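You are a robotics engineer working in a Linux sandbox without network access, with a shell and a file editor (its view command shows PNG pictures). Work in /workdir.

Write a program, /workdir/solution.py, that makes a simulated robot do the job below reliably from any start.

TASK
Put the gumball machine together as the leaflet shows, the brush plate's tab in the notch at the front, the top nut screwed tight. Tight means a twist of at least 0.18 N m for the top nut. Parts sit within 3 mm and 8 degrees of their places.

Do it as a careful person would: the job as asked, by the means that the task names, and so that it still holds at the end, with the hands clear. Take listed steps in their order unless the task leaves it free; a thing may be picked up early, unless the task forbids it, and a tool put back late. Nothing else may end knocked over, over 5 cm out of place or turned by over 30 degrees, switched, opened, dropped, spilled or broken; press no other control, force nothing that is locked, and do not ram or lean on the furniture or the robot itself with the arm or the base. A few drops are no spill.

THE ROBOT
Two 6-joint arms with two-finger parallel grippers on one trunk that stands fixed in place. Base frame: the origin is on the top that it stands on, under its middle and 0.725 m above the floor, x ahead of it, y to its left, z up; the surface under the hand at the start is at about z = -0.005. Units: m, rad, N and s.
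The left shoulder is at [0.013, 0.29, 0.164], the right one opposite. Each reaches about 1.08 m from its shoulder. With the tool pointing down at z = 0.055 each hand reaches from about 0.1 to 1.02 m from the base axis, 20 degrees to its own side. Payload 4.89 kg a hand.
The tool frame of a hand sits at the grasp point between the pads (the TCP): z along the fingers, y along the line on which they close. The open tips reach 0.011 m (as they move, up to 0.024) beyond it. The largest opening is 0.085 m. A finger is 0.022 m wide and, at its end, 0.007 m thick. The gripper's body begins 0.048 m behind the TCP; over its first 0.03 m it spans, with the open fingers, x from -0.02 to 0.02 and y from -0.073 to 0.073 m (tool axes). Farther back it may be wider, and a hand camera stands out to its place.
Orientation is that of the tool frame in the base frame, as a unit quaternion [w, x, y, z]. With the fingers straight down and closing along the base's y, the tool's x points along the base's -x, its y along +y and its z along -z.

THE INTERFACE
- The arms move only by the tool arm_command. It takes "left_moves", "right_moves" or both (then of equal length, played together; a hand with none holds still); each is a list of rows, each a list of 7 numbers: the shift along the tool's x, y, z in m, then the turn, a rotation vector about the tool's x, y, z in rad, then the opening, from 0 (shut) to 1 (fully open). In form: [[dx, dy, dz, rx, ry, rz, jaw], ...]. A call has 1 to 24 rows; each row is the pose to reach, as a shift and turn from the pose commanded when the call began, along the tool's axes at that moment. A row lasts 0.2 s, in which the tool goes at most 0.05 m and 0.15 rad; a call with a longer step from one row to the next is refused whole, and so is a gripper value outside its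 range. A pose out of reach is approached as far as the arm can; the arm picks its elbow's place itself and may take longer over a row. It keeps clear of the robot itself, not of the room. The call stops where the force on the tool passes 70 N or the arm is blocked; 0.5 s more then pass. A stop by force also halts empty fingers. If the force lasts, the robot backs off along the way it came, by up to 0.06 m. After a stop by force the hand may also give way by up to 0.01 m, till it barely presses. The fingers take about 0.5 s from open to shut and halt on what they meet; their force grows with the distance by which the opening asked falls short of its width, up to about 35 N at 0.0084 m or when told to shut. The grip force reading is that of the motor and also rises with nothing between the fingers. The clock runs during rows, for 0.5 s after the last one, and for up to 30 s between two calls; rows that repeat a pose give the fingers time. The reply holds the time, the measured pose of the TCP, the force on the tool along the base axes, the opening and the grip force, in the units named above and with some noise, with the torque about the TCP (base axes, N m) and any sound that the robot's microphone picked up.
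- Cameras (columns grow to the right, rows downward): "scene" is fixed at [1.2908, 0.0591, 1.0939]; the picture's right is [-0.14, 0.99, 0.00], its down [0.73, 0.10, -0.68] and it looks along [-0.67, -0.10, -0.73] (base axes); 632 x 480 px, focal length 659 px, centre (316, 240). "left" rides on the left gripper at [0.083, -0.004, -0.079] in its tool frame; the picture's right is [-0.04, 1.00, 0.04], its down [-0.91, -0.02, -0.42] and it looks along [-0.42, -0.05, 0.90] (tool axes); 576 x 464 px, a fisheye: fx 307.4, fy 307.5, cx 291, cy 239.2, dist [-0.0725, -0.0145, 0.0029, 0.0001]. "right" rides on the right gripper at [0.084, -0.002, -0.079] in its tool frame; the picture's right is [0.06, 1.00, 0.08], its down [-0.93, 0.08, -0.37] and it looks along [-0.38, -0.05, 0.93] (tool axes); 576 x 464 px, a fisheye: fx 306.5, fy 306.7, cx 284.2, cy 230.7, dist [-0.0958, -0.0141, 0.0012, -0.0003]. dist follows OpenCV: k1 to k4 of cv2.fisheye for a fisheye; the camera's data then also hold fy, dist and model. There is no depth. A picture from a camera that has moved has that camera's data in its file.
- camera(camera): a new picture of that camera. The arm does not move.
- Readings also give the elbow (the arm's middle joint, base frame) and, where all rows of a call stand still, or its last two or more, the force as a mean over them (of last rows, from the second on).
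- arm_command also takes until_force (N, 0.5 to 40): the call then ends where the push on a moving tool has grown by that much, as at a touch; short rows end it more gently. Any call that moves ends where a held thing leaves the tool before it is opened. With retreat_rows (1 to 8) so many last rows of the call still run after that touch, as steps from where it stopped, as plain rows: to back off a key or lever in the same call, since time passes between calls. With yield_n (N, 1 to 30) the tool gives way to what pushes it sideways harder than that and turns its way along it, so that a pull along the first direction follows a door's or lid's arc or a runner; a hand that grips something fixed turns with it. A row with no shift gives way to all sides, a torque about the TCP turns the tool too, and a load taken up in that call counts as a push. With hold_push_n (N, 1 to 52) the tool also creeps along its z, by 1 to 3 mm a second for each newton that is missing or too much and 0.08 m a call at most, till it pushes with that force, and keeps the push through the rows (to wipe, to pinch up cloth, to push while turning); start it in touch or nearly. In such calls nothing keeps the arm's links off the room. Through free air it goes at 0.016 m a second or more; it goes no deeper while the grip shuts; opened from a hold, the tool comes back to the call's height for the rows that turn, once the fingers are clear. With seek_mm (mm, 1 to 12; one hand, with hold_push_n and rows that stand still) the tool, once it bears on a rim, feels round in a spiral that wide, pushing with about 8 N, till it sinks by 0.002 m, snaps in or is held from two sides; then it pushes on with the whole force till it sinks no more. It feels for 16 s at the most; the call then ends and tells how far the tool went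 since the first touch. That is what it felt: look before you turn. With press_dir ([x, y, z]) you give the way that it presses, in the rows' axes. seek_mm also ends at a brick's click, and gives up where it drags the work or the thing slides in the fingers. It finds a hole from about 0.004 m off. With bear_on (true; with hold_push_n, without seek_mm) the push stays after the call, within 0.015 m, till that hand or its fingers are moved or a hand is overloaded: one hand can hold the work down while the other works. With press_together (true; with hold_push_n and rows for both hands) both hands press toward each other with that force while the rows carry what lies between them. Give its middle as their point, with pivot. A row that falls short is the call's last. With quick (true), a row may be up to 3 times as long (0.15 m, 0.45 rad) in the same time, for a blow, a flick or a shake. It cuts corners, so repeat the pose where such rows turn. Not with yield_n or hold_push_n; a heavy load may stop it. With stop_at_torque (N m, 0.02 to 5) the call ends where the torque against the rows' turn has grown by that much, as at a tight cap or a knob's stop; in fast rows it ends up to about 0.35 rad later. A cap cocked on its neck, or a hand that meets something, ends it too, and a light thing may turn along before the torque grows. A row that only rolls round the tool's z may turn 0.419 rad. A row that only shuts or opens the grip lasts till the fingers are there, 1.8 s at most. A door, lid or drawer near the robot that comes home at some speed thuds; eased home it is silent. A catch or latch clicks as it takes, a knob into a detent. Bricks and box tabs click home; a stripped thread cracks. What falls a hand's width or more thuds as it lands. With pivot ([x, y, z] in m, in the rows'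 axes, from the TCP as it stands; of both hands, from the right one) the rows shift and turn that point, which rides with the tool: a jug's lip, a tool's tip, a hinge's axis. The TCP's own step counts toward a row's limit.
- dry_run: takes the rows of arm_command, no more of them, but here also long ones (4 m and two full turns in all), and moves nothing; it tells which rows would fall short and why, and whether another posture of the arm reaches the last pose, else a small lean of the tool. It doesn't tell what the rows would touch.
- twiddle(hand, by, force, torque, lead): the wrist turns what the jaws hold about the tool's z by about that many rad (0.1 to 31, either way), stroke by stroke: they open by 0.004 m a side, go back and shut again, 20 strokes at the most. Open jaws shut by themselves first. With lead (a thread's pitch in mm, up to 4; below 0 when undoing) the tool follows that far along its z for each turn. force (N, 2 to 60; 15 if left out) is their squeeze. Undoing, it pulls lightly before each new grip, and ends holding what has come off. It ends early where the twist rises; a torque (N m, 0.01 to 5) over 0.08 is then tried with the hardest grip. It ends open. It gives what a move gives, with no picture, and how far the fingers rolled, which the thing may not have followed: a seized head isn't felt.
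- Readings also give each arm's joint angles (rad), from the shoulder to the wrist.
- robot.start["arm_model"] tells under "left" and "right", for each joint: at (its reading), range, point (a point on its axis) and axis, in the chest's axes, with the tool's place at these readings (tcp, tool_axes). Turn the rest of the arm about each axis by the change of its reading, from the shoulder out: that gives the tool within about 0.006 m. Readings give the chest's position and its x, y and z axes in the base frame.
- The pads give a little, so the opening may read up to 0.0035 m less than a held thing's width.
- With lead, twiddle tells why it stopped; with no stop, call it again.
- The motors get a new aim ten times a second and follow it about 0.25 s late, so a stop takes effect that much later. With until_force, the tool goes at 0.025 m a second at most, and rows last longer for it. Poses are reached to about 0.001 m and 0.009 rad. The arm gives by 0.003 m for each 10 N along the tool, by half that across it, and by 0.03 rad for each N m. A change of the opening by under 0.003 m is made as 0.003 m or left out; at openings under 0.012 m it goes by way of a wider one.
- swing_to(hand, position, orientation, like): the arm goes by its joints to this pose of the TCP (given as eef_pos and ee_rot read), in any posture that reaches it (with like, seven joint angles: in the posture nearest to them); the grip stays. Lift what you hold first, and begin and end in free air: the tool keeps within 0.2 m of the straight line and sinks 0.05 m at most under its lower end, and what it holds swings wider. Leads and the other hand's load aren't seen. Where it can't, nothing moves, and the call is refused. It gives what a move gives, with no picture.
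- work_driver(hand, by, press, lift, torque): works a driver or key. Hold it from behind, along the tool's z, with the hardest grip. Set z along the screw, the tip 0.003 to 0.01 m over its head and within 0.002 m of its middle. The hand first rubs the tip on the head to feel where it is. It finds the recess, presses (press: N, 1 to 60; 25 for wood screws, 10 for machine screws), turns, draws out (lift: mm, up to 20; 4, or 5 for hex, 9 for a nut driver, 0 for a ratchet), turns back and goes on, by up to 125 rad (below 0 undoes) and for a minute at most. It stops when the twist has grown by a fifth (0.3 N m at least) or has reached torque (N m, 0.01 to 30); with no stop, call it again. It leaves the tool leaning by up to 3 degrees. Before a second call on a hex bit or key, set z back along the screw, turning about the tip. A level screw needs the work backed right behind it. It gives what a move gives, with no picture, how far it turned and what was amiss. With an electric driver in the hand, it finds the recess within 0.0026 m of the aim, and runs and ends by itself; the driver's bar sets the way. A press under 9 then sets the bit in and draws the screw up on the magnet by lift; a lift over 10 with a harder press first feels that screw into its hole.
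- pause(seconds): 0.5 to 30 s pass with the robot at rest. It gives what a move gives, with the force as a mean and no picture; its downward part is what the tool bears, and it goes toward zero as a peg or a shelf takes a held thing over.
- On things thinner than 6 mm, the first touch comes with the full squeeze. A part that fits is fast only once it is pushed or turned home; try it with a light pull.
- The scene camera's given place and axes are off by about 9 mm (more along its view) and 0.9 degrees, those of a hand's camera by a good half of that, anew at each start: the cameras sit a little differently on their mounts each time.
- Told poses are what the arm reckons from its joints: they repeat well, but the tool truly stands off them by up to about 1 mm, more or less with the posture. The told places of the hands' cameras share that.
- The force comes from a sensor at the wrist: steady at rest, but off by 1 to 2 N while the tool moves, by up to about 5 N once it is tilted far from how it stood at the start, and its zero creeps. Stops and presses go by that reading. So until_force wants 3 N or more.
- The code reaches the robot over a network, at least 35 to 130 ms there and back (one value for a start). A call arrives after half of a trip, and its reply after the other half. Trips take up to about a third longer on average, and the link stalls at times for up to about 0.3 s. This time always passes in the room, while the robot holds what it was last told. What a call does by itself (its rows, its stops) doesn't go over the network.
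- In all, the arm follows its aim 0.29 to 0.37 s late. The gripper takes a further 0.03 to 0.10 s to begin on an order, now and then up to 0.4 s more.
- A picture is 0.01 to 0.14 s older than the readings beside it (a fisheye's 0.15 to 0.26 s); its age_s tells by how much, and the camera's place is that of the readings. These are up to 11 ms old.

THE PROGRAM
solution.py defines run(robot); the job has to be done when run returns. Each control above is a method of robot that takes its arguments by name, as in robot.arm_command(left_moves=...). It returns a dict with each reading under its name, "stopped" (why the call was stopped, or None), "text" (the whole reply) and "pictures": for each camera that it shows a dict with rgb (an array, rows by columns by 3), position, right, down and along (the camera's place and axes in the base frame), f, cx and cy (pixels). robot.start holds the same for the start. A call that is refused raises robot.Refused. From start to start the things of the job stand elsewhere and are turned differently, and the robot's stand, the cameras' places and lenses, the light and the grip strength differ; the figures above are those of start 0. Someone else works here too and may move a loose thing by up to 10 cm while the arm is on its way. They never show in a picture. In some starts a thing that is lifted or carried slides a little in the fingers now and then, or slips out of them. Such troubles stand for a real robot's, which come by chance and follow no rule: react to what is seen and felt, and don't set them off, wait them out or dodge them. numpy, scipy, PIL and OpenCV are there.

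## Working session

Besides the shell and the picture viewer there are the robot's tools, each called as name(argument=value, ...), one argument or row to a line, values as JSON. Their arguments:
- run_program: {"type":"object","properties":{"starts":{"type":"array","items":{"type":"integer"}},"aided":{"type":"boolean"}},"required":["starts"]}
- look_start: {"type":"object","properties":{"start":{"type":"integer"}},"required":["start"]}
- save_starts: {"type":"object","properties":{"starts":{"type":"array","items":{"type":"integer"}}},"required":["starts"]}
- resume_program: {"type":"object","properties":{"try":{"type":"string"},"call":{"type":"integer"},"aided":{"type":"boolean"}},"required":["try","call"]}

Start 0 reads:
time: 0.0
left_eef_pos: [0.6412, 0.0671, 0.2963]
left_ee_rot: [0.0, -0.001, 1.0, 0.0]
left_force: [0.0, 0.0, 0.0]
left_moment: [0.0, 0.0, 0.0]
left_width: 0.0853
left_grasp_force: 0.0
left_joint angles: [0.347, 0.424, 0.0, 1.18, 1.602, 1.571, 0.347]
left_elbow: [0.222, 0.354, 0.5511]
right_eef_pos: [0.4274, -0.4429, 0.2636]
right_ee_rot: [0.001, -0.001, 1.0, -0.001]
right_force: [0.0, 0.0, 0.0]
right_moment: [0.0, 0.0, 0.0]
right_width: 0.0853
right_grasp_force: 0.0
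right_joint angles: [-0.435, -0.347, 0.0, 2.068, 1.721, 1.571, -0.435]
right_elbow: [-0.068, -0.3529, 0.5641]
chest position: [0.0001, -0.0002, 0.164]
chest axes: [[1.0, 0.0002, 0.0], [-0.0002, 1.0, 0.0], [0.0, 0.0, 1.0]]
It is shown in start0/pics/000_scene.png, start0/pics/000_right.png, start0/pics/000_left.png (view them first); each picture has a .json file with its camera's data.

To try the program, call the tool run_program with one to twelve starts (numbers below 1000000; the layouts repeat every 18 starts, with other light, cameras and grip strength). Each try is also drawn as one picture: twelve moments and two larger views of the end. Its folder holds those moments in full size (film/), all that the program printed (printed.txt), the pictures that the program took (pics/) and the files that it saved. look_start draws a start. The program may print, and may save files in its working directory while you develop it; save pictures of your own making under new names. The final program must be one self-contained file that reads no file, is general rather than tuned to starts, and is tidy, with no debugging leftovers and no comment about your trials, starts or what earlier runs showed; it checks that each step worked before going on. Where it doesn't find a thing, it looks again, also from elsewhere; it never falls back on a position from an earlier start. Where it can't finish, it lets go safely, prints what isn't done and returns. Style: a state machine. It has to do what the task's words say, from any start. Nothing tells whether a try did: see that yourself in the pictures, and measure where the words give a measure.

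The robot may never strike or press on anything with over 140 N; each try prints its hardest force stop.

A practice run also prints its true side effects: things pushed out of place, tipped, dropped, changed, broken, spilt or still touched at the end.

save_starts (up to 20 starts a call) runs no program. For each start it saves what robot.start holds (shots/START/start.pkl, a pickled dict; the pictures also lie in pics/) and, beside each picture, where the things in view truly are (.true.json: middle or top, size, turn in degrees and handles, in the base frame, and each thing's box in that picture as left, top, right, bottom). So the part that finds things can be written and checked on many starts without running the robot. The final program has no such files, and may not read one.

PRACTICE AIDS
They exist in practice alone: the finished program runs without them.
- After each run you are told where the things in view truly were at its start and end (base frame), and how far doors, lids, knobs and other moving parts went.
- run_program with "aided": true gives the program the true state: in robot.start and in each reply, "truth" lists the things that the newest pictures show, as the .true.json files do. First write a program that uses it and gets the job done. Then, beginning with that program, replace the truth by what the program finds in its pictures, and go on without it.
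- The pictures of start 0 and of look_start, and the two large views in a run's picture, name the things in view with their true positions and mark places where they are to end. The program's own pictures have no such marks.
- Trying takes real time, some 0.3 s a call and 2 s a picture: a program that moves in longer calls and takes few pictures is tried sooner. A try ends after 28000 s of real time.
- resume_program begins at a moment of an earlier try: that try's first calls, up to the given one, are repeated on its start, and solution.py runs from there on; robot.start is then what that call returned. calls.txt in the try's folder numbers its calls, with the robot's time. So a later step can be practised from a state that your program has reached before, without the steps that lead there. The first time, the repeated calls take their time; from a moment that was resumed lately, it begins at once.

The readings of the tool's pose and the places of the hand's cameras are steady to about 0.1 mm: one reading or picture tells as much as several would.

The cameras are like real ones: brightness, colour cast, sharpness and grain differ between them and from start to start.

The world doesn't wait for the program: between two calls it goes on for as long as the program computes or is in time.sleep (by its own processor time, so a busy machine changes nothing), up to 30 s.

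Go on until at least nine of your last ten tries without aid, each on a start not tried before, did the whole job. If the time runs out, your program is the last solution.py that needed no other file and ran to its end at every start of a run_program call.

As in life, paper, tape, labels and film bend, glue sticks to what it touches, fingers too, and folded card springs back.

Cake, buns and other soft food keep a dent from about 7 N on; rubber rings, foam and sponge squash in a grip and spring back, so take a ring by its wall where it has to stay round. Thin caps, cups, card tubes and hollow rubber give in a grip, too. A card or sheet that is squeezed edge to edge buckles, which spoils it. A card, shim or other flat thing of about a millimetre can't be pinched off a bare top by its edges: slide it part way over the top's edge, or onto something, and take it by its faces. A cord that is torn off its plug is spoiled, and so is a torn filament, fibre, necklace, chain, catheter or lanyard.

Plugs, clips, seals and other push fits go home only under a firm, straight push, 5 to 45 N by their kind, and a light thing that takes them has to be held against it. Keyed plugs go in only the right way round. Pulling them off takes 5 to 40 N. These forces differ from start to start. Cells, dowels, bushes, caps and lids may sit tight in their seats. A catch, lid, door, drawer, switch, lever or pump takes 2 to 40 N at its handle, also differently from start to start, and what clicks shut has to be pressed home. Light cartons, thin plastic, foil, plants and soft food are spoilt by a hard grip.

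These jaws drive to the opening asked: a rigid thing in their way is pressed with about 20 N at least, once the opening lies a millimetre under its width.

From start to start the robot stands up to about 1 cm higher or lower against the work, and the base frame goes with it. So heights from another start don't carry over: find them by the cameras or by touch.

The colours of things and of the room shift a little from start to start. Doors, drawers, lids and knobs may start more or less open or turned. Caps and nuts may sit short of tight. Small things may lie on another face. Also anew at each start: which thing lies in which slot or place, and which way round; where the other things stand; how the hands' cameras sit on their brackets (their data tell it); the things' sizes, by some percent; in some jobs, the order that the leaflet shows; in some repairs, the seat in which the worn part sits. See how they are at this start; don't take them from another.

```bash
cd /workdir; ls -laR . | head -50; cat start0/pics/*.json; nproc; free -g; python3 -c "import cv2, scipy, numpy; print(cv2.__version__, scipy.__version__, numpy.__version__)"
```

```text
.:
total 16
drwxr-xr-x  4 agent agent 4096 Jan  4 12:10 .
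drwxr-xr-x 22 root  root  4096 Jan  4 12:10 ..
drwxr-xr-x  2 agent agent 4096 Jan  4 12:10 pics
drwxr-xr-x  3 agent agent 4096 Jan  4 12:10 start0

./pics:
total 8
drwxr-xr-x 2 agent agent 4096 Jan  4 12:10 .
drwxr-xr-x 4 agent agent 4096 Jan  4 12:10 ..

./start0:
total 12
drwxr-xr-x 3 agent agent 4096 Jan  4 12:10 .
drwxr-xr-x 4 agent agent 4096 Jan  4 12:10 ..
drwxr-xr-x 2 agent agent 4096 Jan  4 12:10 pics

./start0/pics:
total 1312
drwxr-xr-x 2 agent agent   4096 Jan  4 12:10 .
drwxr-xr-x 3 agent agent   4096 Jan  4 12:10 ..
-rw-r--r-- 1 agent agent    275 Jan  1  1970 000_left.json
-rw-r--r-- 1 agent agent 410939 Jan  1  1970 000_left.png
-rw-r--r-- 1 agent agent    278 Jan  1  1970 000_right.json
-rw-r--r-- 1 agent agent 391275 Jan  1  1970 000_right.png
-rw-r--r-- 1 agent agent    198 Jan  1  1970 000_scene.json
-rw-r--r-- 1 agent agent 513009 Jan  1  1970 000_scene.png
{"position": [0.5581, 0.0639, 0.3747], "right": [0.0346, 0.9985, -0.0423], "down": [0.9059, -0.0134, 0.4233], "along": [0.4222, -0.053, -0.905], "f": 307.4, "cx": 291.0, "cy": 239.2, "fy": 307.5, "dist": [-0.0725, -0.0145, 0.0029, 0.0001], "model": "fisheye", "age_s": 0.174}{"position": [0.3438, -0.4442, 0.3426], "right": [-0.0591, 0.995, -0.0801], "down": [0.9246, 0.0848, 0.3714], "along": [0.3763, -0.0521, -0.9251], "f": 306.5, "cx": 284.2, "cy": 230.7, "fy": 306.7, "dist": [-0.0958, -0.0141, 0.0012, -0.0003], "model": "fisheye", "age_s": 0.181}{"position": [1.2908, 0.0591, 1.0939], "right": [-0.1403, 0.9901, 0.0], "down": [0.7251, 0.1028, -0.6809], "along": [-0.6742, -0.0956, -0.7323], "f": 659.4, "cx": 316.0, "cy": 240.0, "age_s": 0.051}2
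               total        used        free      shared  buff/cache   available
Mem:               3           0           3           0           0           3
Swap:              0           0           0
4.12.0 1.16.1 2.3.5
```

View /workdir/start0/pics/000_scene.png

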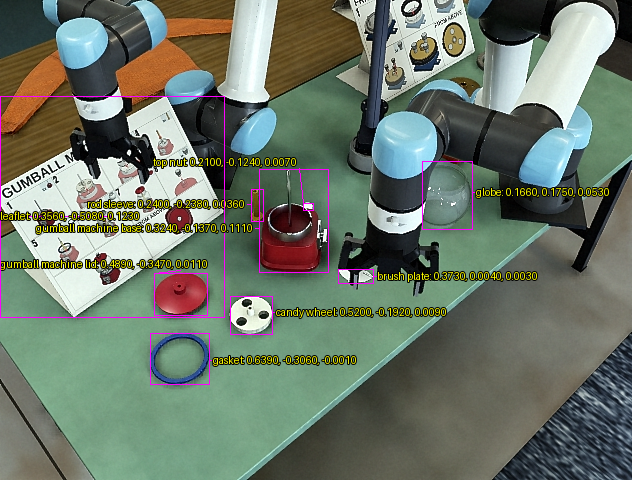

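View /workdir/start0/pics/000_right.png

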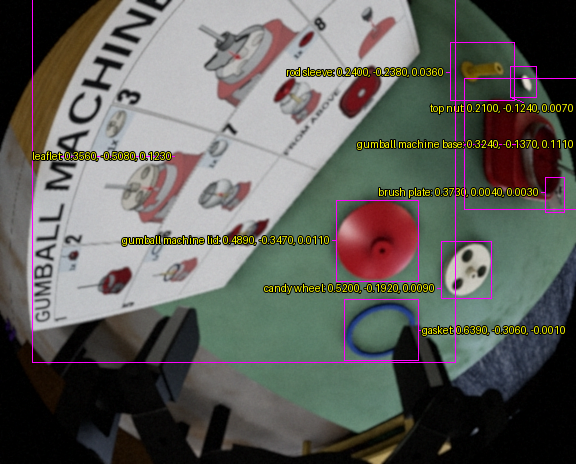

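View /workdir/start0/pics/000_left.png

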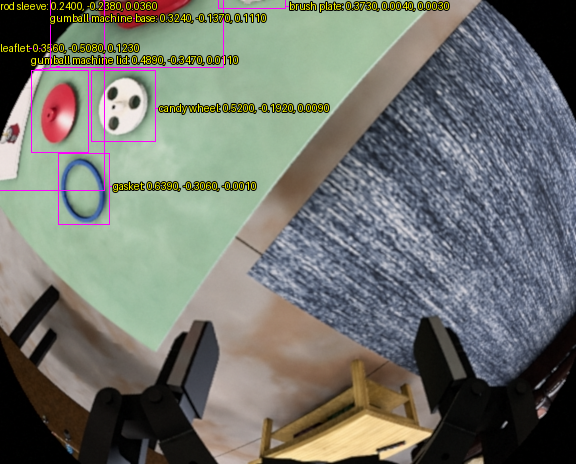

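save_starts(
  starts=[0,1,2,3,4,5,6,7,8,9,10,11,12,13,14,15,16,17],
)

```text
shots/0: start.pkl, pics/000_scene.true.json, pics/000_right.true.json, pics/000_left.true.json
shots/1: start.pkl, pics/000_scene.true.json, pics/000_right.true.json, pics/000_left.true.json
shots/2: start.pkl, pics/000_scene.true.json, pics/000_right.true.json, pics/000_left.true.json
shots/3: start.pkl, pics/000_scene.true.json, pics/000_right.true.json, pics/000_left.true.json
shots/4: start.pkl, pics/000_scene.true.json, pics/000_right.true.json, pics/000_left.true.json
shots/5: start.pkl, pics/000_scene.true.json, pics/000_right.true.json, pics/000_left.true.json
shots/6: start.pkl, pics/000_scene.true.json, pics/000_right.true.json, pics/000_left.true.json
shots/7: start.pkl, pics/000_scene.true.json, pics/000_right.true.json, pics/000_left.true.json
shots/8: start.pkl, pics/000_scene.true.json, pics/000_right.true.json, pics/000_left.true.json
shots/9: start.pkl, pics/000_scene.true.json, pics/000_right.true.json, pics/000_left.true.json
shots/10: start.pkl, pics/000_scene.true.json, pics/000_right.true.json, pics/000_left.true.json
shots/11: start.pkl, pics/000_scene.true.json, pics/000_right.true.json, pics/000_left.true.json
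shots/12: start.pkl, pics/000_scene.true.json, pics/000_right.true.json, pics/000_left.true.json
shots/13: start.pkl, pics/000_scene.true.json, pics/000_right.true.json, pics/000_left.true.json
shots/14: start.pkl, pics/000_scene.true.json, pics/000_right.true.json, pics/000_left.true.json
shots/15: start.pkl, pics/000_scene.true.json, pics/000_right.true.json, pics/000_left.true.json
shots/16: start.pkl, pics/000_scene.true.json, pics/000_right.true.json, pics/000_left.true.json
shots/17: start.pkl, pics/000_scene.true.json, pics/000_right.true.json, pics/000_left.true.json
```

```bash
cd /workdir; ls -R shots | head -30; cat shots/0/pics/*scene*.true.json
```

```text
shots:
0
1
10
11
12
13
14
15
16
17
2
3
4
5
6
7
8
9

shots/0:
pics
start.pkl

shots/0/pics:
000_left.json
000_left.png
000_left.true.json
000_right.json
000_right.png
{"time_s": 0.0, "things": [{"name": "candy wheel", "centre": [0.52, -0.192, 0.009], "size": [0.084, 0.084, 0.028], "yaw": 179.0, "tilt": 0, "foot_top_z": [-0.005, 0.023], "box": [230, 296, 272, 334]}, {"name": "brush plate", "centre": [0.373, 0.004, 0.003], "size": [0.082, 0.06, 0.017], "yaw": 74.0, "tilt": 0, "foot_top_z": [-0.005, 0.012], "box": [338, 269, 373, 283]}, {"name": "rod sleeve", "centre": [0.24, -0.238, 0.036], "size": [0.029, 0.029, 0.082], "yaw": -81.0, "tilt": 0, "foot_top_z": [-0.005, 0.076], "box": [251, 189, 263, 221]}, {"name": "gasket", "centre": [0.639, -0.306, -0.001], "size": [0.111, 0.111, 0.008], "yaw": -49.0, "tilt": 0, "foot_top_z": [-0.005, 0.002], "box": [150, 333, 209, 384]}, {"name": "globe", "centre": [0.166, 0.175, 0.053], "size": [0.137, 0.137, 0.117], "yaw": -151.0, "tilt": 0, "foot_top_z": [-0.005, 0.112], "box": [422, 161, 472, 229]}, {"name": "gumball machine lid", "centre": [0.489, -0.347, 0.011], "size":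 [0.108, 0.108, 0.032], "yaw": -23.0, "tilt": 0, "foot_top_z": [-0.005, 0.026], "box": [154, 273, 207, 315]}, {"name": "top nut", "centre": [0.21, -0.124, 0.007], "size": [0.025, 0.025, 0.024], "yaw": 105.0, "tilt": 0, "foot_top_z": [-0.005, 0.019], "box": [303, 203, 313, 210]}, {"name": "leaflet", "centre": [0.356, -0.508, 0.123], "size": [0.408, 0.187, 0.257], "yaw": 146.0, "tilt": 0, "foot_top_z": [-0.005, 0.252], "box": [0, 96, 224, 317]}, {"name": "gumball machine base", "centre": [0.324, -0.137, 0.111], "size": [0.134, 0.147, 0.232], "yaw": -175.0, "tilt": 0, "foot_top_z": [-0.005, 0.226], "box": [259, 169, 328, 272]}]}
```

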